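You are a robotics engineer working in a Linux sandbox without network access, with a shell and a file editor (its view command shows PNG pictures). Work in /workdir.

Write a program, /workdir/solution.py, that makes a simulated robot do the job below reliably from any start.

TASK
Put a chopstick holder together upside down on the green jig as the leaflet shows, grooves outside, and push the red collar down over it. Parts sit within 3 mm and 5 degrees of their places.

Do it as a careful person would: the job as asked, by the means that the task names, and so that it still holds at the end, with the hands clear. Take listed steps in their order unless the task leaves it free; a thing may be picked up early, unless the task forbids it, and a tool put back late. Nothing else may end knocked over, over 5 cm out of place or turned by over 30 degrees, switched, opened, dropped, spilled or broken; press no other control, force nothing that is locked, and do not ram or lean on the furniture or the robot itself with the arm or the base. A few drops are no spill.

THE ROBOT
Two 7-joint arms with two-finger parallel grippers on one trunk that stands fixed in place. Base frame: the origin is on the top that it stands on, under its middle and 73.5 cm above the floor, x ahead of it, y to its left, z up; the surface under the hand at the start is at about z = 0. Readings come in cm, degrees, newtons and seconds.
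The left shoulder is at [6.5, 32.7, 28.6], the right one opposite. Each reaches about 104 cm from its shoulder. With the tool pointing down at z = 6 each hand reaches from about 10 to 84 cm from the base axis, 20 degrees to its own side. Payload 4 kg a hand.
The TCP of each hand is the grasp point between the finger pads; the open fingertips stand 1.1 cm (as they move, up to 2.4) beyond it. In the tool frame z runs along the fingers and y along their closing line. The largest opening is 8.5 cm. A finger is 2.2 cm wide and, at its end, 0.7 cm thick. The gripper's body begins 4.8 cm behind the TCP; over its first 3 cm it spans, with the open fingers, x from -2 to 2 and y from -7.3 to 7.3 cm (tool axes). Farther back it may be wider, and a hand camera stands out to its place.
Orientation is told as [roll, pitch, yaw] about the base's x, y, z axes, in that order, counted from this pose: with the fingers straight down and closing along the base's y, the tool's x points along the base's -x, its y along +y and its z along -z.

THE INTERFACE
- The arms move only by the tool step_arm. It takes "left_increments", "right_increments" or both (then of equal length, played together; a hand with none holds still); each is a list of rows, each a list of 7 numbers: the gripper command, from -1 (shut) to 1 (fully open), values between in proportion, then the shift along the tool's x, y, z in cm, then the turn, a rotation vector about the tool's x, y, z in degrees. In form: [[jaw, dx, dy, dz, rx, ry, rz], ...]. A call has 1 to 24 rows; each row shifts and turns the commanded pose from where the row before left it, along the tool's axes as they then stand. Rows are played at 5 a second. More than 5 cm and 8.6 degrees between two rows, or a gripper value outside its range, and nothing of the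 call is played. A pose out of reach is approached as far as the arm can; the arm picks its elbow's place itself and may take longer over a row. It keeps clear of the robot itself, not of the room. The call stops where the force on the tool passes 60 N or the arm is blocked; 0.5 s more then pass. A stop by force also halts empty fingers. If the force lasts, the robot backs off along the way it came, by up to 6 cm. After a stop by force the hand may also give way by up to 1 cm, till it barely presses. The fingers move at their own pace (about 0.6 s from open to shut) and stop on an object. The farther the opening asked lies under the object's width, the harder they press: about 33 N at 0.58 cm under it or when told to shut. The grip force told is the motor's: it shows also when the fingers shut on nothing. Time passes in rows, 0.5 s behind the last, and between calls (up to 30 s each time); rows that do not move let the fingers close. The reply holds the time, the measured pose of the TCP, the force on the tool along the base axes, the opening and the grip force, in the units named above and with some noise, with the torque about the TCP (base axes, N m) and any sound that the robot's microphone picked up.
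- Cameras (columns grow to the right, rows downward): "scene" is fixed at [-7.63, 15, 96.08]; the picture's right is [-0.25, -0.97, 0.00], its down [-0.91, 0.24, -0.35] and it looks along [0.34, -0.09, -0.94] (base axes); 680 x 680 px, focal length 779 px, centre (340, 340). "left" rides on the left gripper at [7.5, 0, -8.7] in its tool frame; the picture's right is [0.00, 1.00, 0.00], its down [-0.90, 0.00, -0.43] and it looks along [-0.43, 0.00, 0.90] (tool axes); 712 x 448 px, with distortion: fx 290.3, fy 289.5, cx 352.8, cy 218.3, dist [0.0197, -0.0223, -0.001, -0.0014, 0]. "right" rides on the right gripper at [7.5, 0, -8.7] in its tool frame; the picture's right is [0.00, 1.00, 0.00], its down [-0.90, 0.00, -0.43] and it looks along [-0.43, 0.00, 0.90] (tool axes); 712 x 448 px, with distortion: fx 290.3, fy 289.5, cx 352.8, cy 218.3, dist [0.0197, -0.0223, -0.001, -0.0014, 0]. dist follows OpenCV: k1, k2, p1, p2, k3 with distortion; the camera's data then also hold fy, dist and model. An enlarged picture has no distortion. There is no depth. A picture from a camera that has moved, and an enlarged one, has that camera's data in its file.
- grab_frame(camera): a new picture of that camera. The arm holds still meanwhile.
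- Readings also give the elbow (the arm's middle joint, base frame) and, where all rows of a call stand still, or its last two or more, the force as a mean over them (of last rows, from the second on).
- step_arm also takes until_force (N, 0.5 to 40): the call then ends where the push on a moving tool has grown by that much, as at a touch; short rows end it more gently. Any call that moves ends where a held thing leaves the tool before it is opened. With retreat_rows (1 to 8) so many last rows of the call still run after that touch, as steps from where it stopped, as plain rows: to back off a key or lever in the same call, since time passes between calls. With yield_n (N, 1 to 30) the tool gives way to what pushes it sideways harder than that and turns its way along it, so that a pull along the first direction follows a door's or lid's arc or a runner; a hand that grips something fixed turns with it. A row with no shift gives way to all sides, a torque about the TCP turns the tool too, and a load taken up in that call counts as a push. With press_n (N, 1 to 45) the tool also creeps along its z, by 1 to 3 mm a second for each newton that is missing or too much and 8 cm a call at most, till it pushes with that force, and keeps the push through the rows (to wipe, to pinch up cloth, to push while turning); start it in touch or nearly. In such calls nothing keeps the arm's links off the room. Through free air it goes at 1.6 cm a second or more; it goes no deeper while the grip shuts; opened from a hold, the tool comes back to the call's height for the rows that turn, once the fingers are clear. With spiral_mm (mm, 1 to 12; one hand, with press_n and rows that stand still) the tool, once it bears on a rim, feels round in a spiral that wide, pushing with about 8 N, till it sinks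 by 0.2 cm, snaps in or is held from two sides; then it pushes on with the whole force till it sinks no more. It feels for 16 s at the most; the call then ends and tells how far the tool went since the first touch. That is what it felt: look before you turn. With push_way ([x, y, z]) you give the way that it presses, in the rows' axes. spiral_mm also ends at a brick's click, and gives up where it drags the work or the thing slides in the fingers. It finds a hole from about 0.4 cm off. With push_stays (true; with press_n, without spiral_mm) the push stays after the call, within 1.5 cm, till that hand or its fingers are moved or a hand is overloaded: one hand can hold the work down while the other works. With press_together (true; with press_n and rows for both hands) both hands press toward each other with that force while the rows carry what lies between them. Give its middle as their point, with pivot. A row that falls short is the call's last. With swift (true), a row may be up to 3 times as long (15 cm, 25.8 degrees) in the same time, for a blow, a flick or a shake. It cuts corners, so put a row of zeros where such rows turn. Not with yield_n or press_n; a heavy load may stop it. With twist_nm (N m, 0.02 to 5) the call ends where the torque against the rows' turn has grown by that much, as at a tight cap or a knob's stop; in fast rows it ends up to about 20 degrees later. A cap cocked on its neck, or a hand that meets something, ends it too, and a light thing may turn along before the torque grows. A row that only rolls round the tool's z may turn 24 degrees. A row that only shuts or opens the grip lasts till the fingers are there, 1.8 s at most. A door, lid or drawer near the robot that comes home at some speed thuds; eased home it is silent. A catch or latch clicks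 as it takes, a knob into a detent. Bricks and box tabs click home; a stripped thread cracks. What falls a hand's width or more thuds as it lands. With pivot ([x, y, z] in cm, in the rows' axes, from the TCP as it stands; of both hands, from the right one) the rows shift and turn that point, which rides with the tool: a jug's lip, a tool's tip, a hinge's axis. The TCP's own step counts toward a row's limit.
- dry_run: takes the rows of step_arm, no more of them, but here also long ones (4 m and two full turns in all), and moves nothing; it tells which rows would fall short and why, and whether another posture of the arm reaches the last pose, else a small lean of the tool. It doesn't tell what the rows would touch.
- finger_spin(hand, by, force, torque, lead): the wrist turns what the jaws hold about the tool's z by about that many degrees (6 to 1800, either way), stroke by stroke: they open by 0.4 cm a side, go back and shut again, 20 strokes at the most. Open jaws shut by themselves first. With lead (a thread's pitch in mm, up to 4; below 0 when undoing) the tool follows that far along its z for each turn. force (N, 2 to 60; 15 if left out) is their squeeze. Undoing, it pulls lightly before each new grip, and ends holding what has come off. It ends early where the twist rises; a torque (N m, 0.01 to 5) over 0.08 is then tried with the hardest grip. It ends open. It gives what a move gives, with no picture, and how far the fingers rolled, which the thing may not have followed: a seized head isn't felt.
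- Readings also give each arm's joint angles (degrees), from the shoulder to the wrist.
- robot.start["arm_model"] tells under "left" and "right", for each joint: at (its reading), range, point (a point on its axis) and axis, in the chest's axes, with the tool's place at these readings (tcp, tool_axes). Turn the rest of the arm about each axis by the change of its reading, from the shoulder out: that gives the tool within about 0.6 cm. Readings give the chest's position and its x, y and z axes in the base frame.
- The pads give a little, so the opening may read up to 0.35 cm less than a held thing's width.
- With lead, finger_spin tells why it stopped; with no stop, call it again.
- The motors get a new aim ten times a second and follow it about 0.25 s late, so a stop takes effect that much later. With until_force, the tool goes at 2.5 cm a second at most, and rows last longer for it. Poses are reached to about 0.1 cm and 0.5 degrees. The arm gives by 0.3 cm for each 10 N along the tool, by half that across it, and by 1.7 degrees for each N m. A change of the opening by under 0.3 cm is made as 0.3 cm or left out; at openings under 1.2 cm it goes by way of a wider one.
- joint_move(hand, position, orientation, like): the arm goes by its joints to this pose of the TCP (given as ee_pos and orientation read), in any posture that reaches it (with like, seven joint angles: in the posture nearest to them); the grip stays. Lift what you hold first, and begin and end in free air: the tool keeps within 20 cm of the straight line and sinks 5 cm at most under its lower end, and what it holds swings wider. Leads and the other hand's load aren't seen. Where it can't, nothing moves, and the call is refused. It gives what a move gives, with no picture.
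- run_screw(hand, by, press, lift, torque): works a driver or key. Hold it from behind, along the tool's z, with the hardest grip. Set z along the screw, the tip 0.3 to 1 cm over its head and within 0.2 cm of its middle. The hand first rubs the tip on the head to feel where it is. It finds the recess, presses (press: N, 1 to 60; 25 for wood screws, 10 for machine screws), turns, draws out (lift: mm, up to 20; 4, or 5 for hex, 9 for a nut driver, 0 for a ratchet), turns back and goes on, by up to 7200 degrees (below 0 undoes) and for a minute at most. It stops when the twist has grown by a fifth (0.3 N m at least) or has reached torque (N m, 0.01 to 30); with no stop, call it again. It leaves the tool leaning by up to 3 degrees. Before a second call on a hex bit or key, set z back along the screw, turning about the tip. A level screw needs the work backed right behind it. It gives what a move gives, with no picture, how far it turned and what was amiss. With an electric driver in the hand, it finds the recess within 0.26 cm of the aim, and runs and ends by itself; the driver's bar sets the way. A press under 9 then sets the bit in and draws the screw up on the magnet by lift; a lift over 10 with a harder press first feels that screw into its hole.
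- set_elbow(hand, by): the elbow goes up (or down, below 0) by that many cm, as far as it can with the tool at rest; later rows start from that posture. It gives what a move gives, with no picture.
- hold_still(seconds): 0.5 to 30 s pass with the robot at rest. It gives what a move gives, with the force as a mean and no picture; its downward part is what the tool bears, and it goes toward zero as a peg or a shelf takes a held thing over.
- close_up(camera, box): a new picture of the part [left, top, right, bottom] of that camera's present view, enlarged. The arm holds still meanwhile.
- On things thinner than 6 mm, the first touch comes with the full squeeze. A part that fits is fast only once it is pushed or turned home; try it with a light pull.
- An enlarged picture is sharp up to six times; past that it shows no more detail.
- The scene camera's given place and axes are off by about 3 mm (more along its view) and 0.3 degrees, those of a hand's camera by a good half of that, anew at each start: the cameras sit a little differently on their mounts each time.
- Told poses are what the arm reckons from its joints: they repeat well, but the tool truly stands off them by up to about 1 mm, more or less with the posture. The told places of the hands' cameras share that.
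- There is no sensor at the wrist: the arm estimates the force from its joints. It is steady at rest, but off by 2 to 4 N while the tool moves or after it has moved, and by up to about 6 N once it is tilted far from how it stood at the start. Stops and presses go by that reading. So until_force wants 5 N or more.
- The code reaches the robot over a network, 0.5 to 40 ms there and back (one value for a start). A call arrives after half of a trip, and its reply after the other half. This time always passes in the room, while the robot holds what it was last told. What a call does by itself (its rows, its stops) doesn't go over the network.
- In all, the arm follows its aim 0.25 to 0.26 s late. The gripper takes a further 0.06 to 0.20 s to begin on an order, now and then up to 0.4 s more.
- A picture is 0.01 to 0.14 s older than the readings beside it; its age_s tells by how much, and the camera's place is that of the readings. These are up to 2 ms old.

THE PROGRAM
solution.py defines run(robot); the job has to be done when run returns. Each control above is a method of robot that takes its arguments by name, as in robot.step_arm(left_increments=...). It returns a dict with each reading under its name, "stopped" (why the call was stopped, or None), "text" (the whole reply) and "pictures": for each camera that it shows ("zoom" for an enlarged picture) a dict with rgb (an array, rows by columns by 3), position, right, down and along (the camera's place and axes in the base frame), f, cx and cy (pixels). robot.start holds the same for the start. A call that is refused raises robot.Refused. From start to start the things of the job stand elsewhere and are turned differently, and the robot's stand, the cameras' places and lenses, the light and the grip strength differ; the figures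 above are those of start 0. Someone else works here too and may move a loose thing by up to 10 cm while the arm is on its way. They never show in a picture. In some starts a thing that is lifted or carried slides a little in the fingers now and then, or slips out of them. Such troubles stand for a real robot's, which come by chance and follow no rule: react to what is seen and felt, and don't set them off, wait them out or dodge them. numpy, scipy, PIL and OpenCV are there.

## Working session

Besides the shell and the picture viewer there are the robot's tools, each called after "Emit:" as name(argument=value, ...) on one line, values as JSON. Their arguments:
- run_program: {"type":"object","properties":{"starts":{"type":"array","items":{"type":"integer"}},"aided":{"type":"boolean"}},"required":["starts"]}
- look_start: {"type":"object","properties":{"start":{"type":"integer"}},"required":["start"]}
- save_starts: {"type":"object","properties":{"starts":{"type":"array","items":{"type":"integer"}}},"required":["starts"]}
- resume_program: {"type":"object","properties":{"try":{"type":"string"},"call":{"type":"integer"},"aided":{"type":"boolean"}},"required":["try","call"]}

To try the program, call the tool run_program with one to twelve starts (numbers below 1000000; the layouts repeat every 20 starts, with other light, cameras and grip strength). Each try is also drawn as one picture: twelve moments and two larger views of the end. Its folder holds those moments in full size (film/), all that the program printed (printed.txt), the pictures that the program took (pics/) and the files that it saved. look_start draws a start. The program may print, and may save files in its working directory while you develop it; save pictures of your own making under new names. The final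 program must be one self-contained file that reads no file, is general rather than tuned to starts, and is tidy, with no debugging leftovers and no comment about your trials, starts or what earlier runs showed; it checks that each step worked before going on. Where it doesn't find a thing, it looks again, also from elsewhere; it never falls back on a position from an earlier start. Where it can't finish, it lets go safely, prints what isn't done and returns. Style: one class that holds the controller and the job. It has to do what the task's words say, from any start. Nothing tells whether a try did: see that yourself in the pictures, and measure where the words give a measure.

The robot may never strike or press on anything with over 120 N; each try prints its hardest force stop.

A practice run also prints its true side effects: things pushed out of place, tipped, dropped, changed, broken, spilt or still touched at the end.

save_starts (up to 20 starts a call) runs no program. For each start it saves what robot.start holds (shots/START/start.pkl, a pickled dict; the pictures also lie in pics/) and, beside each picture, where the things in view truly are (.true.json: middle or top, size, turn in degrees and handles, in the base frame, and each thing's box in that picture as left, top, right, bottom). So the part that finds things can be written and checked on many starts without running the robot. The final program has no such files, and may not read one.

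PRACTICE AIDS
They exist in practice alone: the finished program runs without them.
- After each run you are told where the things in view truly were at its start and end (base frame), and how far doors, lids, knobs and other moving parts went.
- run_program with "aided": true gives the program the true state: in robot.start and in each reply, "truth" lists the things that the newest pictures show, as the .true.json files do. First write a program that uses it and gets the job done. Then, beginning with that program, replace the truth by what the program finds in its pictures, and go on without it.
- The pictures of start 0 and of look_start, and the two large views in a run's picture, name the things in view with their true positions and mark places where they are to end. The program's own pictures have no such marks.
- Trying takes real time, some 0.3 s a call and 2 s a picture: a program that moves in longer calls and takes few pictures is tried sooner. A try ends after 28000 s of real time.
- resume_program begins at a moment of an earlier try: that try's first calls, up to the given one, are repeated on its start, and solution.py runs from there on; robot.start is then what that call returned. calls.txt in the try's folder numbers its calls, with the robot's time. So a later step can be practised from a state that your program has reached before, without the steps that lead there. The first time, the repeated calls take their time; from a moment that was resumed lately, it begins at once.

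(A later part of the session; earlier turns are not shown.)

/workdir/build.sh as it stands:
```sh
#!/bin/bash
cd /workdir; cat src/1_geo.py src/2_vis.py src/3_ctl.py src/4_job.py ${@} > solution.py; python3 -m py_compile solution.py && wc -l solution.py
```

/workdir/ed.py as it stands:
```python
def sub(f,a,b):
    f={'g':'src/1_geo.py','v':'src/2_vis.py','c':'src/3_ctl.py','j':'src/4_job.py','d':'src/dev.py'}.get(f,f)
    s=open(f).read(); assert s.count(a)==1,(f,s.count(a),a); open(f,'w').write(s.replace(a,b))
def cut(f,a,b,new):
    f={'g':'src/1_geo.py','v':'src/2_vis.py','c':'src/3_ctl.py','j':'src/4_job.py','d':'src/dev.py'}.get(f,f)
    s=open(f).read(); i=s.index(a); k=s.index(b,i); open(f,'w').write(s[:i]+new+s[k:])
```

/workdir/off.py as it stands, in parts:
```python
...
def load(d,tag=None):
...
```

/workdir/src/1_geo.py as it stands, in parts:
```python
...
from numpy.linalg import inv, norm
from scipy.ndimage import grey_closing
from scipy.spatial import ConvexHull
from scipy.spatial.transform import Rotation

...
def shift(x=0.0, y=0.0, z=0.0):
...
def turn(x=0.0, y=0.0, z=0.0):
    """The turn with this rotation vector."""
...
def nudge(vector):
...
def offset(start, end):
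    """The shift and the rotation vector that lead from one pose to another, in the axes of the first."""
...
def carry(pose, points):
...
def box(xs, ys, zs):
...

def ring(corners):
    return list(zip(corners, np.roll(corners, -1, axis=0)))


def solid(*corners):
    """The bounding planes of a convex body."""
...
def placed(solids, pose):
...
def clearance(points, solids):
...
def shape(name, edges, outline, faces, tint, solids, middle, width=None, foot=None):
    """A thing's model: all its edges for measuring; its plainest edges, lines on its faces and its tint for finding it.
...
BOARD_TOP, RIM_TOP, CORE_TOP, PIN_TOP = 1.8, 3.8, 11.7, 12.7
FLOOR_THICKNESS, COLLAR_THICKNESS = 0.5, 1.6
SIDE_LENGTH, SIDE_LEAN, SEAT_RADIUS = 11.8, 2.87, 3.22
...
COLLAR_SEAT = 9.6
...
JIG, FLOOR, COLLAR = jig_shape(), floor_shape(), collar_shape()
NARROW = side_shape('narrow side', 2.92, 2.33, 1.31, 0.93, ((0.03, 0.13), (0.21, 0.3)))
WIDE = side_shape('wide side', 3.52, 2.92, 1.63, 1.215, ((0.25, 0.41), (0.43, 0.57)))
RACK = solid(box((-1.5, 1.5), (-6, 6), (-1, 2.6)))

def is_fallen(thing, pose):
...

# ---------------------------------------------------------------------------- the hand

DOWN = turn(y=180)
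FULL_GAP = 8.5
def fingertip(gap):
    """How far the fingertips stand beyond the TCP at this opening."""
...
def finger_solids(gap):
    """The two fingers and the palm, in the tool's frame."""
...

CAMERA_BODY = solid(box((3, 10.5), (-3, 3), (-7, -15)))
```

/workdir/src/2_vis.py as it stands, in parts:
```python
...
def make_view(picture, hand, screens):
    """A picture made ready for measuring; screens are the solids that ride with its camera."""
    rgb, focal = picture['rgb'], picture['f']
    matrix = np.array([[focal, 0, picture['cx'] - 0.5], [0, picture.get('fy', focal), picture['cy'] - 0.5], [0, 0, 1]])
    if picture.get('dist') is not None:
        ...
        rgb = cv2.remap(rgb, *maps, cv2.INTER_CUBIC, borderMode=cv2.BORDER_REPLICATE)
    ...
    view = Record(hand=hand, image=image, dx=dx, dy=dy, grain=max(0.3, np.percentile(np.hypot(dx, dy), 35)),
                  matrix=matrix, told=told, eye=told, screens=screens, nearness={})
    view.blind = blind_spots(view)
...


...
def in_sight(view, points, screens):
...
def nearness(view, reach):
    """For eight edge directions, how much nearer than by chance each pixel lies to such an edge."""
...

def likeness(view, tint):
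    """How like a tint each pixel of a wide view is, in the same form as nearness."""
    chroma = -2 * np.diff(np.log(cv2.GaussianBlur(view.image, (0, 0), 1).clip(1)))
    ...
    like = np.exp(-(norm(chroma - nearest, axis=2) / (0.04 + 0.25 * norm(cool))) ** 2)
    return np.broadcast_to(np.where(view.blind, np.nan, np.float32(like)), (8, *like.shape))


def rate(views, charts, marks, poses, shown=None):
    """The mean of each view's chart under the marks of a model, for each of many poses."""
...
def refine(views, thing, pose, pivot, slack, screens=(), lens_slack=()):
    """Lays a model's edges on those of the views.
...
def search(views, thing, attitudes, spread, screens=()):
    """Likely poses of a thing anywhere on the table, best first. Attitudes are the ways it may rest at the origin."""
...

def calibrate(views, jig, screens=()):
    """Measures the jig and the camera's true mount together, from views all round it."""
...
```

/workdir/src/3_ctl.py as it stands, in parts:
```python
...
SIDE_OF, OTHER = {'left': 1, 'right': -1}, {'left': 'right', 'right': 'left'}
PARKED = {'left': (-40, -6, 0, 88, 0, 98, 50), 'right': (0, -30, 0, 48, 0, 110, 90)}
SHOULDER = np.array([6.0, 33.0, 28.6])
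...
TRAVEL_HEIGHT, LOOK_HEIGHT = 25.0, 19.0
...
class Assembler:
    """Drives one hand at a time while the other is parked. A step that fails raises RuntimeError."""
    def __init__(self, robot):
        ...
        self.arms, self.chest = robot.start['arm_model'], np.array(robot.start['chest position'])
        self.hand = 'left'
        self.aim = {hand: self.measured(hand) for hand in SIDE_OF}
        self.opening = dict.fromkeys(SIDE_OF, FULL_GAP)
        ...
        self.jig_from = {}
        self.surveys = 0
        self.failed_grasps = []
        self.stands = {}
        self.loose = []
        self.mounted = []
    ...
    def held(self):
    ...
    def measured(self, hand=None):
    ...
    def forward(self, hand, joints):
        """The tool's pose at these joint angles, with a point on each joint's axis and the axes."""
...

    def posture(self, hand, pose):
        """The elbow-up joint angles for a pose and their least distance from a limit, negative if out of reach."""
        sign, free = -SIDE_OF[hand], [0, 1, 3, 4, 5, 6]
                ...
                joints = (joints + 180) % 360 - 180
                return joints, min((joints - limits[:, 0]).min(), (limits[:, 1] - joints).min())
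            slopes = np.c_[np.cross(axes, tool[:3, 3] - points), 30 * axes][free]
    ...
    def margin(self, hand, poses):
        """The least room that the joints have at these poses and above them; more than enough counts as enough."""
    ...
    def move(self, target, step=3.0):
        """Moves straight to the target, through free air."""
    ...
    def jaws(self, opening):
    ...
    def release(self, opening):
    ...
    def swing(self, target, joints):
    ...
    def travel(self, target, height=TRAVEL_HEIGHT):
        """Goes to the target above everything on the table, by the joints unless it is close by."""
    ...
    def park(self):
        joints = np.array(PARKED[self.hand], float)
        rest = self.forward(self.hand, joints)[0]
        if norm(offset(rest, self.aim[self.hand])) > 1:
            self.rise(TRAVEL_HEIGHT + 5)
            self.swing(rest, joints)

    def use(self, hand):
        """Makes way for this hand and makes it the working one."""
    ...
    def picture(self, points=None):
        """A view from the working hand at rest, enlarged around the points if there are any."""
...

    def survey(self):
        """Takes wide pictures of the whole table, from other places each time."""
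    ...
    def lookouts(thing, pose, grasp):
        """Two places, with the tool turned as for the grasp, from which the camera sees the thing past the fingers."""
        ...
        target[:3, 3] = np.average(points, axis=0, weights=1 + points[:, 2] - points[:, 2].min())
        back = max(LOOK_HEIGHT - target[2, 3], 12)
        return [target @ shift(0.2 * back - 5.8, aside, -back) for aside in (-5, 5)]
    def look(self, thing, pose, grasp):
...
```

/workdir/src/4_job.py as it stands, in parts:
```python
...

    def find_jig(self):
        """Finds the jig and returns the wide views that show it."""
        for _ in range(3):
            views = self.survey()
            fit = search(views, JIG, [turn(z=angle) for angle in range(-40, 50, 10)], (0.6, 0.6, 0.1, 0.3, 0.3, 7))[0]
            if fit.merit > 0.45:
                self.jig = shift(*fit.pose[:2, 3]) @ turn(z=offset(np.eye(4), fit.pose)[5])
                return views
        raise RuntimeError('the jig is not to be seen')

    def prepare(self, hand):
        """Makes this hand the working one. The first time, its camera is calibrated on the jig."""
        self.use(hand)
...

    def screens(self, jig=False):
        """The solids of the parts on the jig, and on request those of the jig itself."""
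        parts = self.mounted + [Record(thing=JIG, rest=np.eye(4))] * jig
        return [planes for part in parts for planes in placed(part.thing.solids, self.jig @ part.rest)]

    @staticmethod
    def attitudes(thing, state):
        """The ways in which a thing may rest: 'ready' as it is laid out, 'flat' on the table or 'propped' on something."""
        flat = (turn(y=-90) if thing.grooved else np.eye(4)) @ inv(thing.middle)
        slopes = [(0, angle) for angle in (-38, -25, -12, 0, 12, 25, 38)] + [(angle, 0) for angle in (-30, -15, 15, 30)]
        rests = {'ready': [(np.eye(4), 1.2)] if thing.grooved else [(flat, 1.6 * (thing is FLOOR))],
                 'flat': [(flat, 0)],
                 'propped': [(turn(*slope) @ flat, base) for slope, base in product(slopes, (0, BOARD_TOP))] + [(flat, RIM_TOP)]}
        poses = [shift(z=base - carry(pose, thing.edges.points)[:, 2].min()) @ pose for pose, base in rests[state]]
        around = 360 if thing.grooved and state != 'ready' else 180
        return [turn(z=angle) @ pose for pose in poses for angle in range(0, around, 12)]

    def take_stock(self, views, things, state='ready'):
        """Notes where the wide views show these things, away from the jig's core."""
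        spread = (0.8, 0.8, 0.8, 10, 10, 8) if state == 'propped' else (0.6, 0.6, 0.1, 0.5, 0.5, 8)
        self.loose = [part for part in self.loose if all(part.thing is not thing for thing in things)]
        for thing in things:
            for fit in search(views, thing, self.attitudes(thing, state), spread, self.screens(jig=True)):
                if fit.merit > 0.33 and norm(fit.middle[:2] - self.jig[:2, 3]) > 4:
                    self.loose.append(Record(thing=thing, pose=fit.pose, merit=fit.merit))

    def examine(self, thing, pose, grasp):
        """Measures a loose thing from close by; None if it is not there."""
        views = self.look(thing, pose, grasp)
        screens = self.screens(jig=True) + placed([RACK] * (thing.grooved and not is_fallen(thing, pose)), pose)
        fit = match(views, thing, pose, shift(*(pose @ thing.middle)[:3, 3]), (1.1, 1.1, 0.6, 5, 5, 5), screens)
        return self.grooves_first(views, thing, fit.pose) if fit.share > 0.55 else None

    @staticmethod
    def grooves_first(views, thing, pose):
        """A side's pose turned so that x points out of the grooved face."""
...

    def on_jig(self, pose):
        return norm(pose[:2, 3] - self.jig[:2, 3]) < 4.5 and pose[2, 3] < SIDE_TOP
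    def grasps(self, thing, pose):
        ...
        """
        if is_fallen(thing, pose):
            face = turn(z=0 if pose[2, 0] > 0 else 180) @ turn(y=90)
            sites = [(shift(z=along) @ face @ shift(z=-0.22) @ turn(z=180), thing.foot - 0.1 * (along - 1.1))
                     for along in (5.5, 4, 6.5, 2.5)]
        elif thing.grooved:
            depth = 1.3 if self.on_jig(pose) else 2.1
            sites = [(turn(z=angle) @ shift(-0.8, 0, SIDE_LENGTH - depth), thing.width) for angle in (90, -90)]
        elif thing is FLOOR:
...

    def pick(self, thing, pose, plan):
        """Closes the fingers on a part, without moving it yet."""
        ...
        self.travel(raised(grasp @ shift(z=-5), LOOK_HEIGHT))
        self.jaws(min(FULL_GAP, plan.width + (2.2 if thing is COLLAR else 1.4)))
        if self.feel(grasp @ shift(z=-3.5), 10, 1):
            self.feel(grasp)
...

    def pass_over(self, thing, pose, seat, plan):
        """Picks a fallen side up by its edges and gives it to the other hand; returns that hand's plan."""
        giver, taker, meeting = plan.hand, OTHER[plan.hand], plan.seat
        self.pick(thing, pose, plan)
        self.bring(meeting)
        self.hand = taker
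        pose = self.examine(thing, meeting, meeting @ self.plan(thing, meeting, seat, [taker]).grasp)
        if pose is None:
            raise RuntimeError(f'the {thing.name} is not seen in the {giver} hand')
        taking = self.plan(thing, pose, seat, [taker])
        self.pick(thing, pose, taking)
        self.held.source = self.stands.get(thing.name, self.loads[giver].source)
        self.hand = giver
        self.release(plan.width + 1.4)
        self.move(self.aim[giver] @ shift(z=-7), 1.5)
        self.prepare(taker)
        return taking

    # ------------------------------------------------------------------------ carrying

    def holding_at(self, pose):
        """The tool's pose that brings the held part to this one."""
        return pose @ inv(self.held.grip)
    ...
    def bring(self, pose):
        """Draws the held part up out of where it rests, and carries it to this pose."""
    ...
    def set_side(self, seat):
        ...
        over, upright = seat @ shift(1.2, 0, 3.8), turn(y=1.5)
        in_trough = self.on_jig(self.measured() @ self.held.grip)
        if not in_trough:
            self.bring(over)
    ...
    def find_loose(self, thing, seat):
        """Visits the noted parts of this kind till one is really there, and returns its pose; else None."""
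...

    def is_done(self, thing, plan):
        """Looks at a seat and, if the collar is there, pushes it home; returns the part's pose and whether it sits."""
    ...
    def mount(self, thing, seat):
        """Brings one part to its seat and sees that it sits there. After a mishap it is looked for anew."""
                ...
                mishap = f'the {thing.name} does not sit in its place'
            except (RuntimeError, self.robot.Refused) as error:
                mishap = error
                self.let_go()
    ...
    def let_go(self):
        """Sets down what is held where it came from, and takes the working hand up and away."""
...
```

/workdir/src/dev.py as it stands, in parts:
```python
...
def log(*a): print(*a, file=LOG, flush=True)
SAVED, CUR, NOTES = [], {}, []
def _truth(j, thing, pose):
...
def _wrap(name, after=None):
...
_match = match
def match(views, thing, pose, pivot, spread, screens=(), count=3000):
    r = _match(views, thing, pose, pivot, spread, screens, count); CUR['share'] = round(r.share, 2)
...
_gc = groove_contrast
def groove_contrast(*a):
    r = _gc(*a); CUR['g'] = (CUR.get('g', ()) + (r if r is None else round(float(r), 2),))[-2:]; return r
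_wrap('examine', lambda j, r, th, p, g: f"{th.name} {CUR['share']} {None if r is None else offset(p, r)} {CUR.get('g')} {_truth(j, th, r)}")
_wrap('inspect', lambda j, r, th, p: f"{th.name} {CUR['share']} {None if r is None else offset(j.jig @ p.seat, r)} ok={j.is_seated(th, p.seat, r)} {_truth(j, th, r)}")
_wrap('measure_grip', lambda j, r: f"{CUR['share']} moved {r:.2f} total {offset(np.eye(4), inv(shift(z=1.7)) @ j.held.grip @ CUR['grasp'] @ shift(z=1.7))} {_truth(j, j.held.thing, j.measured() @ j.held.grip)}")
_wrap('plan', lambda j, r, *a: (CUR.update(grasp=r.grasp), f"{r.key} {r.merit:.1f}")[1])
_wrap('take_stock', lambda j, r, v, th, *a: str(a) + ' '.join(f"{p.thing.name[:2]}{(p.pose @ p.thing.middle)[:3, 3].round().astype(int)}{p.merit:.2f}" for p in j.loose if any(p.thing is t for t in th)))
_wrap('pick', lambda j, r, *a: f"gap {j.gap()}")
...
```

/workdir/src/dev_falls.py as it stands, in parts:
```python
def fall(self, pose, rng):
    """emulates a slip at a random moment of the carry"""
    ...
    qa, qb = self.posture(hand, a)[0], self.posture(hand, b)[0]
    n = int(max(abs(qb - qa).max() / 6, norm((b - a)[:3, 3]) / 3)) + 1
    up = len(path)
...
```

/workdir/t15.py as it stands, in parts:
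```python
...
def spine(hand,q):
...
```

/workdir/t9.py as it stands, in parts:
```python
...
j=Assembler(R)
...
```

View /workdir/v/a.png

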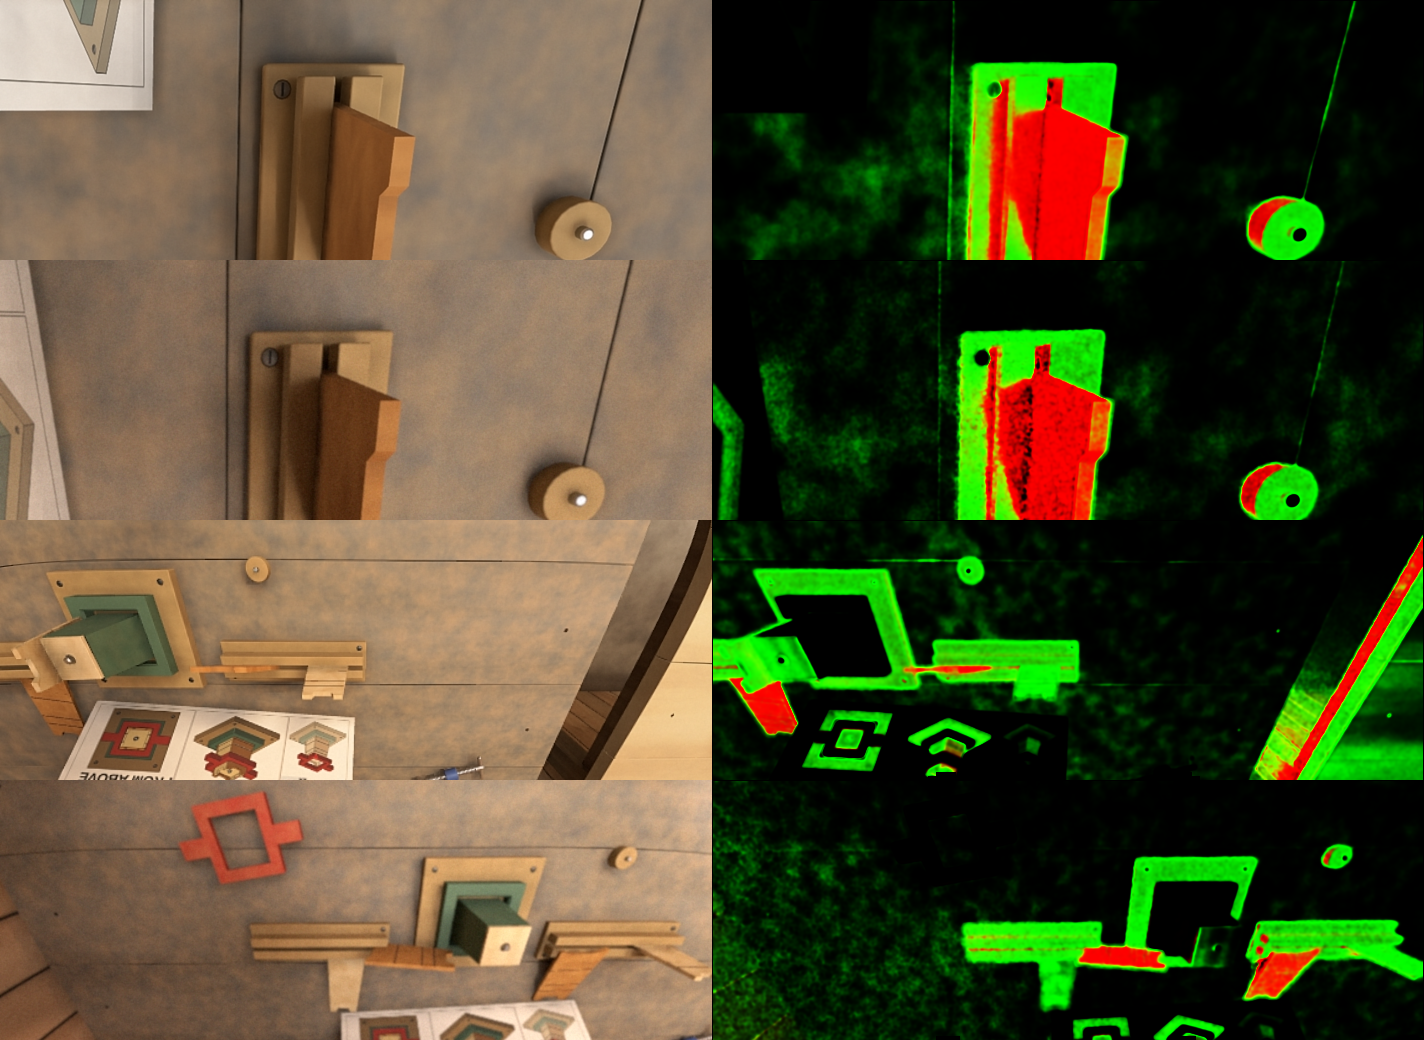

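```bash
cd /workdir && cp -r src src_018 && python3 - <<'E'
from ed import *
# ---- geometry
sub('g',"from scipy.ndimage import grey_closing\nfrom scipy.spatial import ConvexHull\n","from scipy.ndimage import grey_closing, uniform_filter\nfrom scipy.spatial import ConvexHull\nfrom scipy.spatial.distance import cdist\n")
sub('g','''def ring(corners):''','''def block(*sizes):
    """Points all through a block that stands on the table, from half its length, half its width and its height."""
    xs, ys = (np.linspace(-half, half, round(4 * half) + 1) for half in sizes[:2])
    return box(xs, ys, np.linspace(0, sizes[2], int(sizes[2] / 2) + 2))


def ring(corners):''')
cut('g',"RACK = solid(","# ---------------------------------------------------------------------------- the hand",'''
# What the parts are laid out on: a stretch of rack under each side and a pedestal under the floor.
RACK, PEDESTAL = [block(3, 5.5, 1.2), block(1.55, 5.3, 3.4)], [block(1.1, 1.1, 1.6)]
STANDS = {FLOOR.name: (1.6, PEDESTAL), NARROW.name: (1.2, RACK), WIDE.name: (1.2, RACK), COLLAR.name: (0, [])}


''')
sub('g',"CAMERA_BODY = solid(box((3, 10.5), (-3, 3), (-7, -15)))","""CAMERA_BODY = solid(box((3, 10.5), (-3, 3), (-7, -15)))
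MAST_AND_ARM_FEET = [block(5.7, 4, 12) + (1.7, 0, 0), block(4.5, 4.5, 32) + (6, 33, 0), block(4.5, 4.5, 32) + (6, -33, 0)]""")
# ---- controller
sub('c',"PARKED = {'left': (-40, -6, 0, 88, 0, 98, 50), 'right': (0, -30, 0, 48, 0, 110, 90)}","PARKED = np.array([0.0, -30, 0, 48, 0, 110, 90])")
sub('c','''    def posture(self, hand, pose):
        """The elbow-up joint angles for a pose and their least distance from a limit, negative if out of reach."""''','''    def spine(self, hand, joints):
        """Points along an arm, from its foot to its palm."""
        tool, points, _ = self.forward(hand, joints)
        bends = [points[0] * (1, 1, 0), *points[1:], carry(tool, [0, 0, -8])]
        return np.vstack([np.linspace(a, b, 8) for a, b in zip(bends, bends[1:])])

    def posture(self, hand, pose):
        """The elbow-up joint angles for a pose, and their room from the limits and from the parked arm; negative if none."""''')
sub('c','''                return joints, min((joints - limits[:, 0]).min(), (limits[:, 1] - joints).min())''','''                apart = cdist(self.spine(hand, joints), self.parked[OTHER[hand]]).min()
                return joints, min(*(joints - limits[:, 0]), *(limits[:, 1] - joints), 3 * (apart - 14))''')
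sub('c','''        self.hand = 'left'
''','''        self.parked = {hand: self.spine(hand, PARKED) for hand in SIDE_OF}
        self.hand = 'left'
''')
sub('c','''        joints = np.array(PARKED[self.hand], float)
        rest = self.forward(self.hand, joints)[0]''','''        rest = self.forward(self.hand, PARKED)[0]''')
sub('c',"self.swing(rest, joints)","self.swing(rest, PARKED)")
sub('c','''        self.surveys = 0
        self.failed_grasps = []
        self.stands = {}
''','''        self.first_views = {}
        self.searches = 0
        self.failed_grasps = []
        self.stands = []
        self.homes = {}
''')
cut('c',"    def survey(self):","    @staticmethod\n    def lookouts",'''    def survey(self, number):
        """Takes wide pictures of the whole table from one of three sets of places; they come keyed by their place."""
        ahead, aside = ((28, 0), (33, 7), (30, -7))[number % 3]
        views = {}
        for hand in sorted(SIDE_OF, key=lambda name: name != self.hand):
            self.use(hand)
            self.jaws(FULL_GAP)
            for out, pitch in (32, 20), (32, -8), (8, -8), (8, 20):
                pose = shift(ahead, 8 + SIDE_OF[hand] * out + aside, 36) @ turn(y=pitch) @ DOWN
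                if self.margin(hand, [pose]) > 0:
                    self.travel(pose)
                    views[hand, ahead, out, pitch] = self.picture()
        return views

''')
sub('c',"        back = max(LOOK_HEIGHT - target[2, 3], 12)","        back = max((LOOK_HEIGHT - target[2, 3]) / max(0.6, -grasp[2, 2]), 12)")
E
cat > t17.py <<'E'
from t9 import *
for h in SIDE_OF: print(h, j.parked[h][::8].round().tolist(), j.forward(h,PARKED)[0][:3].round(2).tolist())
E
python3 t17.py; cat > src/dev_fallset.py <<'E'

def _work(self):
    rng = np.random.default_rng(int(self.robot.start['pictures']['scene']['rgb'].sum()))
    side_seat = shift(SEAT_RADIUS, 0, BOARD_TOP) @ turn(y=-SIDE_LEAN)
    self.use('right'); self.take_stock(self.find_jig(), [FLOOR, NARROW, WIDE, COLLAR])
    pickle.dump([(p.thing.name, p.pose, p.merit) for p in self.loose], open('stock.pkl', 'wb'))
    self.mount(FLOOR, shift(z=CORE_TOP))
    for thing, angles in (NARROW, (90, -90)), (WIDE, (180,)):
        for angle in angles:
            try:
                seat = turn(z=angle) @ side_seat
                pose = self.find_loose(thing, seat)
                if pose is None: continue
                plan = self.plan(thing, pose, seat); self.prepare(plan.hand); self.pick(thing, pose, plan)
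                fall(self, self.jig @ seat @ shift(1.2, 0, 3.8), rng)
            except (RuntimeError, self.robot.Refused) as e: log('ERR', e); self.let_go()
    self.survey(0)
Assembler.work = _work
E
sed -i 's/abs(qb - qa).max() \/ 6/abs(qb - qa)[[0, 6]].sum() \/ 6.5/' src/dev_falls.py
```

```text
[[-175. -126. -175.    2. -175. -117. -175.]
 [ 175.  126.  175.  145.  175.  117.  175.]]
left [[6.0, 33.0, 0.0], [6.0, 34.0, 29.0], [-5.0, 34.0, 47.0], [-15.0, 34.0, 65.0], [-9.0, 33.0, 85.0], [-5.0, 33.0, 95.0], [8.0, 33.0, 85.0]] [[-0.0, -0.62, 0.79, 19.06], [-1.0, 0.0, -0.0, 32.87], [0.0, -0.79, -0.62, 75.87]]
right [[6.0, -33.0, 0.0], [6.0, -34.0, 29.0], [-5.0, -34.0, 47.0], [-15.0, -34.0, 65.0], [-9.0, -33.0, 85.0], [-5.0, -33.0, 95.0], [8.0, -33.0, 85.0]] [[-0.0, 0.62, 0.79, 19.06], [1.0, 0.0, 0.0, -32.86], [0.0, 0.79, -0.62, 75.87]]
```

```bash
cd /workdir && python3 - <<'E'
from ed import *
cut('j',"    def find_jig(self):","    def prepare(self, hand):",'''    def find_jig(self):
        """Finds the jig and returns the wide views that show it."""
        for number in range(3):
            self.first_views = self.survey(number)
            views = list(self.first_views.values())
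            fit = search(views, JIG, [turn(z=angle) for angle in range(-40, 50, 10)], (0.6, 0.6, 0.1, 0.3, 0.3, 7))[0]
            if fit.merit > 0.45:
                self.jig, self.searches = shift(*fit.pose[:2, 3]) @ turn(z=offset(np.eye(4), fit.pose)[5]), number
                return views
        raise RuntimeError('the jig is not to be seen')

''')
cut('j',"    def screens(self, jig=False):","    @staticmethod\n    def grooves_first",'''    def screens(self, jig=False):
        """The solids of the stands and of the parts on the jig, and on request those of the jig itself."""
        parts = self.mounted + [Record(thing=JIG, rest=np.eye(4))] * jig
        solids = [planes for part in parts for planes in placed(part.thing.solids, self.jig @ part.rest)]
        return solids + [stand.solid for stand in self.stands]

    def take_stock(self, views, thing, fallen=False):
        """Notes where the wide views show loose parts of this kind: as they are laid out or, on request, in any pose."""
        attitudes = [shift(z=STANDS[thing.name][0]) @ turn(z=angle) for angle in range(0, 180, 12)]
        fits = search(views, thing, attitudes, (0.6, 0.6, 0.1, 0.5, 0.5, 8), self.screens(jig=True))
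        fits += hunt(views, thing, self.screens(jig=True)) if fallen else []
        taken = [(self.jig @ part.rest @ part.thing.middle)[:3, 3] for part in self.mounted if part.thing.width == thing.width]
        self.loose = [part for part in self.loose if part.thing is not thing]
        for fit in sorted(fits, key=lambda fit: -fit.merit):
            if fit.merit > 0.33 and all(norm(fit.middle - middle) > 2 for middle in taken):
                self.loose.append(Record(thing=thing, pose=fit.pose, merit=fit.merit))
                taken.append(fit.middle)

    def note_layout(self):
        """Finds the jig, the parts and the stands under the clearest of them."""
        views, stands = self.find_jig(), []
        for thing in FLOOR, NARROW, WIDE, COLLAR:
            self.take_stock(views, thing)
            for part in [part for part in self.loose if part.thing is thing][:1 + thing.grooved]:
                ground = shift(*part.pose[:2, 3]) @ turn(z=offset(np.eye(4), part.pose)[5])
                stands += [carry(ground, points) for points in STANDS[thing.name][1]]
        self.stands = [Record(points=points, solid=solid(points)) for points in stands]

    def examine(self, thing, pose, grasp):
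        """Measures a loose thing from close by; returns its pose, None if it is not there, and the views."""
        views = self.look(thing, pose, grasp)
        fit = match(views, thing, pose, shift(*(pose @ thing.middle)[:3, 3]), (1.1, 1.1, 0.6, 5, 5, 5), self.screens(jig=True))
        return fit.pose if fit.share > 0.55 else None, views

''')
cut('j',"    def on_jig(self, pose):","    def pick(self, thing, pose, plan):",'''    @staticmethod
    def sites(thing):
        """Where a part may be pinched. A site is the fingertips' place, with z back along the fingers.

        Each comes with the width there, its worth, and whether the part can go from there to its seat in the same hand.
        """
        if thing is COLLAR:
            return [(turn(z=angle) @ shift(6.4, 0, 0.15), thing.width, 0, True) for angle in (0, 180)]
        if thing is FLOOR:
            return [(turn(z=angle) @ shift(z=tip), thing.width, worth, True)
                    for angle in range(0, 360, 90) for tip, worth in ((-0.7, 0), (0.08, -6))]
        sites = [(turn(z=angle) @ shift(-0.8, 0, SIDE_LENGTH - depth), thing.width, worth, True)
                 for angle in (90, -90) for depth, worth in ((2.1, 0), (1.3, -6))]
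        for along, flip in product((5, 3.5, 6.5, 2), (0, 180)):
            width, worth = thing.foot - 0.1 * (along - 1.1), -15 - 0.5 * abs(along - 4.5)
            across, facing = shift(z=along) @ turn(z=flip), turn(y=90) @ turn(z=180)
            sites.append((across @ turn(z=90) @ shift(width / 2 - 2) @ facing, thing.width, worth, False))
            sites += [(across @ shift(-tip) @ facing, width, worth + 3 * tip - 3, False) for tip in (0.8, 0.22, 0.08)]
        return sites

    def surroundings(self, thing, pose):
        """Points on what is near a part: the table, the jig, the stands, the other parts and the robot's own feet."""
        middle = (pose @ thing.middle)[:3, 3]
        jig = block(8, 8, BOARD_TOP), block(5.2, 5.2, RIM_TOP), block(2.7, 2.7, CORE_TOP + FLOOR_THICKNESS * bool(self.mounted))
        points = [block(9, 9, 0)[::2] + middle * (1, 1, 0), carry(self.jig, np.vstack(jig))]
        points += MAST_AND_ARM_FEET + [stand.points for stand in self.stands]
        points += [carry(self.jig @ part.rest, part.thing.edges.points) for part in self.mounted]
        points += [carry(part.pose, part.thing.edges.points) for part in self.loose
                   if norm((part.pose @ part.thing.middle)[:3, 3] - middle) > 3 and part.merit > 0.42]
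        points = np.vstack(points)
        return points[norm(points[:, :2] - middle[:2], axis=1) < 24]

    def grasps(self, thing, pose):
        """The grasps that leave the hand clear of a part's surroundings. A grasp is the tool's pose in the part's frame."""
        points = self.surroundings(thing, pose)
        for number, ((site, width, worth, direct), lean) in enumerate(product(self.sites(thing), (0, -8, 8, -16, 16, -24, 24))):
            corner = 1.1 * np.sin(np.radians(abs(lean)))
            grasp = site @ shift(z=corner) @ turn(y=lean) @ shift(z=fingertip(width)) @ DOWN
            tool, opening = pose @ grasp, min(FULL_GAP, width + (2.2 if thing is COLLAR else 1.4))
            tilt = np.degrees(np.arccos(np.clip(-tool[2, 2], -1, 1)))
            if tilt < (75 if tool[2, 3] > TRAVEL_HEIGHT - 3 else 52):
                near, hand = carry(inv(tool), points), finger_solids(opening)
                room = clearance(near, hand[::2] + [CAMERA_BODY])
                if room > 0 and clearance(near, hand[1::2] + finger_solids(width)[1::2]) > -0.1:
                    yield Record(grasp=grasp, width=width, opening=opening, direct=direct, number=number,
                                 worth=worth + 2 * min(3, room) - 0.2 * abs(lean) - 0.1 * tilt)

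    def destinations(self, thing, seat, plan):
        """Where a grasp may take a part: its seat, in any of its equal turns, or else a meeting of the hands.

        Each comes with the room that the joints have there.
        """
        if plan.direct:
            for angle in range(0, 360, {FLOOR.name: 90, COLLAR.name: 180}.get(thing.name, 360)):
                rest = seat @ turn(z=angle)
                put = self.jig @ rest @ plan.grasp
                yield rest, self.margin(plan.hand, [put] + self.lookouts(thing, self.jig @ rest, put))
            return
        sign = SIDE_OF[plan.hand]
        for aside in sorted((-8, -2, 4), key=lambda y: -abs(y - self.jig[1, 3])):
            tool = shift(31, aside, 23) @ turn(x=-45 * sign) @ turn(z=-90 * sign) @ DOWN
            meeting = tool @ inv(plan.grasp)
            takes = [meeting @ turn(z=angle) @ shift(z=SIDE_LENGTH) @ DOWN for angle in (90, -90)]
            rooms = [self.margin(OTHER[plan.hand], [take] + self.lookouts(thing, meeting, take)) for take in takes]
            yield meeting, min(self.margin(plan.hand, [tool, tool @ shift(z=-7)]), max(rooms))

    def plan(self, thing, pose, seat, hands=('left', 'right')):
        """The hand, grasp and destination with the most room for the joints and around the hand."""
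        plans, best = [], None
        for grasp, hand in product(list(self.grasps(thing, pose)), hands):
            plan = Record(**vars(grasp), hand=hand, key=(thing.name, hand, grasp.number))
            reach = norm((pose @ plan.grasp)[:2, 3] - SHOULDER[:2] * (1, SIDE_OF[hand]))
            plan.worth += (hand == self.hand) - 0.1 * max(0, reach - 55) - 8 * self.failed_grasps.count(plan.key)
            plans += [plan] * (plan.direct or len(hands) > 1)
        for plan in sorted(plans, key=lambda plan: -plan.worth):
            if best and plan.worth + 10 <= best.merit:
                break
            pick = pose @ plan.grasp
            room = self.margin(plan.hand, [pick] + self.lookouts(thing, pose, pick))
            for rest, there in self.destinations(thing, seat, plan) if room > 1 else ():
                if there > 1 and (not best or plan.worth + min(room, there) > best.merit):
                    best = Record(**vars(plan), merit=plan.worth + min(room, there), seat=rest)
        if not best:
            raise RuntimeError(f'no hand can get at the {thing.name}')
        return best

''')
sub('j',"        self.jaws(min(FULL_GAP, plan.width + (2.2 if thing is COLLAR else 1.4)))\n","        self.jaws(plan.opening)\n")
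cut('j',"    def pass_over(self","    # ------------------------------------------------------------------------ carrying",'''    def pass_over(self, thing, pose, seat, plan):
        """Picks a fallen side up by its lower half and gives its top to the other hand; returns that hand's plan."""
        giver, taker, meeting = plan.hand, OTHER[plan.hand], plan.seat
        if taker not in self.lens:
            self.prepare(taker)
            self.prepare(giver)
        self.pick(thing, pose, plan)
        self.bring(meeting)
        self.hand = taker
        pose, _ = self.examine(thing, meeting, meeting @ self.plan(thing, meeting, seat, [taker]).grasp)
        if pose is None:
            raise RuntimeError(f'the {thing.name} is not seen in the {giver} hand')
        taking = self.plan(thing, pose, seat, [taker])
        self.pick(thing, pose, taking)
        self.held.source = self.homes.get(thing.name, self.loads[giver].source)
        self.hand = giver
        self.release(plan.opening)
        self.move(self.aim[giver] @ shift(z=-7), 1.5)
        self.prepare(taker)
        return taking

''')
sub('j',"        in_trough = self.on_jig(self.measured() @ self.held.grip)\n","        miss = offset(seat, self.measured() @ self.held.grip)\n        in_trough = norm(miss[:3]) < 1.2 and norm(miss[3:]) < 12\n")
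cut('j',"            if is_fallen(thing, pose):\n                self.prepare(OTHER","    def is_done(self",'''            self.prepare(plan.hand)
            pose, views = self.examine(thing, pose, pose @ plan.grasp)
            if pose is not None:
                return self.grooves_first(views, thing, pose)
        return None

    def fetch(self, thing, seat):
        """The pose of a loose part of this kind. If none is where it was noted, the table is searched anew."""
        pose = self.find_loose(thing, seat)
        for number in range(self.searches, self.searches + 3):
            if pose is None:
                views = self.survey(number)
                for place in views.keys() & self.first_views.keys():
                    views[place].changed = changes(self.first_views[place], views[place])
                self.take_stock(list(views.values()), thing, fallen=True)
                pose = self.find_loose(thing, seat)
        if pose is None:
            raise LookupError(f'no {thing.name} is to be seen within reach')
        return pose

''')
sub('j',"""                if is_fallen(thing, pose):
                    plan = self.pass_over(thing, pose, seat, first)
                else:
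                    plan = first
                    self.pick(thing, pose, plan)
                    self.stands.setdefault(thing.name, pose)
""","""                if first.direct:
                    plan = first
                    self.pick(thing, pose, plan)
                    self.homes.setdefault(thing.name, pose)
                else:
                    plan = self.pass_over(thing, pose, seat, first)
""")
sub('j',"            self.take_stock(self.find_jig(), [FLOOR, NARROW, WIDE, COLLAR])\n","            self.note_layout()\n")
sub('j',"""        except (RuntimeError, self.robot.Refused) as error:
            print(f"Not done""","""        except (RuntimeError, LookupError, self.robot.Refused) as error:
            print(f"Not done""")
sub('d',"""_wrap('examine', lambda j, r, th, p, g: f"{th.name} {CUR['share']} {None if r is None else offset(p, r)} {CUR.get('g')} {_truth(j, th, r)}")""",
"""_wrap('examine', lambda j, r, th, p, g: f"{th.name} {CUR['share']} {None if r[0] is None else offset(p, r[0])} at {(p @ th.middle)[:3, 3] - j.jig[:3, 3]} {_truth(j, th, r[0])}")
_gf = Assembler.grooves_first
def _gf2(v, th, p):
    r = _gf(v, th, p)
    if th.grooved: log('   grooves', CUR.get('g'))
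    return r
Assembler.grooves_first = staticmethod(_gf2)""")
sub('d',"""lambda j, r, v, th, *a: str(a) + ' '.join(f"{p.thing.name[:2]}{(p.pose @ p.thing.middle)[:3, 3].round().astype(int)}{p.merit:.2f}" for p in j.loose if any(p.thing is t for t in th)))""",
"""lambda j, r, v, th, **k: th.name + ' ' + ' '.join(f"{((p.pose @ p.thing.middle) - j.jig)[:3, 3].round().astype(int)}{p.merit:.2f}" for p in j.loose if p.thing is th))""")
sub('d',"""f"{r.key} {r.merit:.1f}")[1])""","""f"{r.key} {r.merit:.1f} {'' if r.direct else 'OVER'}")[1])""")
sub('src/dev_fallset.py',"self.take_stock(self.find_jig(), [FLOOR, NARROW, WIDE, COLLAR])","self.note_layout()")
E
cat > t18.py <<'E'
from t9 import *
import json
side_seat = shift(SEAT_RADIUS, 0, BOARD_TOP) @ turn(y=-SIDE_LEAN)
def layout(n):
    T=json.load(open(glob.glob(f'shots/{n}/**/*scene*.true.json',recursive=True)[0])); T=T if isinstance(T,list) else T['things']
    W=[t['centre'] for t in T if 'wide' in t['name']]; J=np.array([W[0][0]-4,(W[0][1]+W[1][1])/2,0])
    j.jig=shift(*J); c=[t for t in T if 'collar' in t['name']][0]
    parts=[(FLOOR,shift(*J)@shift(-8,19,1.6)@turn(z=-70),shift(z=CORE_TOP))]
    for th,y,a in ((NARROW,27.5,90),(NARROW,-27.5,-90),(WIDE,-17,180),(WIDE,17,0)): parts.append((th,shift(*J)@shift(4,y,1.2)@turn(z=180),turn(z=a)@side_seat))
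    parts.append((COLLAR,shift(*c['centre'][:2])@turn(z=c['yaw']),shift(z=COLLAR_SEAT)@turn(z=90)))
    j.loose=[Record(thing=t,pose=p,merit=.7) for t,p,s in parts]; j.mounted=[]
    j.stands=[Record(points=(q:=carry(shift(z=-p[2,3])@p,b)),solid=solid(q)) for t,p,s in parts for b in STANDS[t.name][1]]
    return parts
if __name__=='__main__':
  for n in range(20):
    out=[]; t0=time.time(); j.hand='left'
    for th,p,seat in layout(n):
        try: r=j.plan(th,p,seat); j.hand=r.hand; out.append(f"{r.hand[0]}{r.number//7}.{(0,-8,8,-16,16,-24,24)[r.number%7]}:{r.merit:.0f}")
        except RuntimeError: out.append('FAIL')
        j.loose=[l for l in j.loose if l.pose is not p]; j.mounted.append(Record(thing=th,rest=seat))
    print(n,*out,round(time.time()-t0))
E
python3 t18.py
```

```text
[[-175. -126. -175.    2. -175. -117. -175.]
 [ 175.  126.  175.  145.  175.  117.  175.]]
0 r0.0:16 l0.0:16 r0.0:16 r0.0:17 r2.0:17 l0.0:13 3
1 r0.0:16 l0.0:16 r0.0:16 r0.0:17 r2.0:17 l1.0:16 3
2 r0.24:6 l0.0:16 l2.0:17 l0.0:17 l0.0:17 r1.-8:9 4
3 r0.0:16 l0.0:16 r0.0:16 r0.0:17 r2.0:17 l0.0:16 3
4 r0.8:12 l0.0:16 l2.0:16 l0.0:17 l0.0:17 l1.0:17 3
5 r0.0:16 l0.0:16 r0.0:16 r0.0:17 r2.0:17 l0.0:14 2
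6 r0.0:15 l0.0:16 r0.0:16 r0.0:17 l0.0:16 l1.-8:13 3
7 r0.0:16 l0.0:16 r0.0:16 r0.0:17 r0.0:16 l0.0:16 3
8 r0.0:15 l0.0:16 r0.0:16 r0.0:17 l0.0:16 l0.8:14 3
9 r0.0:15 l0.0:16 r0.0:16 r0.0:17 l0.0:16 r0.0:14 2
10 r0.16:10 l0.0:16 l0.0:17 l0.0:17 l0.0:17 l0.0:17 3
11 r0.0:16 l0.0:16 r0.0:16 r0.0:17 r2.0:17 l1.0:16 3
12 r0.0:15 l0.0:16 r0.0:16 r0.0:17 l0.0:16 r0.8:7 3
13 r0.0:15 l0.0:16 l2.0:16 l0.0:17 l0.0:17 l0.0:17 3
14 r4.-16:7 l0.0:12 l0.0:17 l0.0:17 l0.0:16 l0.0:17 4
15 r0.0:15 l0.0:16 r0.0:16 r0.0:17 l0.0:16 l0.0:17 2
16 r0.0:15 l0.0:16 r0.0:16 r0.0:17 l0.0:16 l1.0:17 2
17 r0.0:16 l0.0:16 r0.0:16 r0.0:17 r2.0:17 l1.0:16 2
18 r0.16:10 l0.0:16 l0.0:17 l0.0:17 l0.0:17 r1.-16:7 3
19 r0.0:15 l0.0:16 l2.0:16 l0.0:17 l0.0:17 l0.16:12 3
```

```bash
cd /workdir && python3 - <<'E'
from ed import *
sub('v',"matrix=matrix, told=told, eye=told, screens=screens, nearness={})","matrix=matrix, told=told, eye=told, screens=screens, nearness={}, changed=1.0)")
sub('v','''def likeness(view, tint):
    """How like a tint each pixel of a wide view is, in the same form as nearness."""''','''def changes(earlier, view):
    """How plainly each pixel of a view differs from an earlier view from the same place, from 0 to 1."""
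    warp = view.matrix @ view.told[:3, :3].T @ earlier.told[:3, :3] @ inv(earlier.matrix)
    ratio = np.log(view.image / cv2.warpPerspective(earlier.image, warp, view.dx.shape[::-1], borderMode=cv2.BORDER_REPLICATE))
    ratio = cv2.GaussianBlur(ratio - np.median(ratio, axis=(0, 1)), (0, 0), 1)
    return (abs(ratio).max(2) / 0.03 - 0.5).clip(0, 1)


def likeness(view, tint, weight=1.0):
    """How like a tint each pixel of a wide view is, in the same form as nearness."""''')
sub('v',"np.float32(like)), (8","np.float32(like * weight)), (8")
cut('v',"def match(views","def groove_contrast",'''def climb(score, pose, pivot, spread, count):
    """The change of a pose, within the spread in the pivot's axes, that scores best.

    Random changes are tried in ever narrower rounds, each about the best of the round before.
    """
    random, best = np.random.default_rng(0), np.zeros((1, 6))
    for scale in 1, 0.4, 0.2, 0.1:
        parents = np.r_[best, np.zeros((1, 6))]
        trials = np.r_[parents, random.choice(parents, count) + scale * random.uniform(-1, 1, (count, 6)) * spread]
        steps = np.tile(np.eye(4), (len(trials), 1, 1))
        steps[:, :3, :3] = Rotation.from_rotvec(trials[:, 3:], degrees=True).as_matrix()
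        steps[:, :3, 3] = trials[:, :3]
        best = trials[score(pivot @ steps @ inv(pivot) @ pose).argsort()[-20:]]
    return nudge(best[-1])


def match(views, thing, pose, pivot, spread, screens=(), count=3000):
    """Measures a thing that is within the spread (in the pivot's axes) of a pose."""
    points = carry(pose, thing.edges.points)
    shown = [in_sight(view, points, list(screens) + placed(thing.solids, pose)) for view in views]
    charts = [nearness(view, 7) for view in views]
    moved = pivot @ climb(lambda poses: rate(views, charts, thing.edges, poses, shown), pose, pivot, spread, count)
    return refine(views, thing, moved @ inv(pivot) @ pose, moved, spread, screens)


''')
sub('v','def calibrate(views','''def hunt(views, thing, screens):
    return []


def calibrate(views''')
E
./build.sh src/dev.py src/dev_falls.py src/dev_fallset.py
```

```text
1259 solution.py
```

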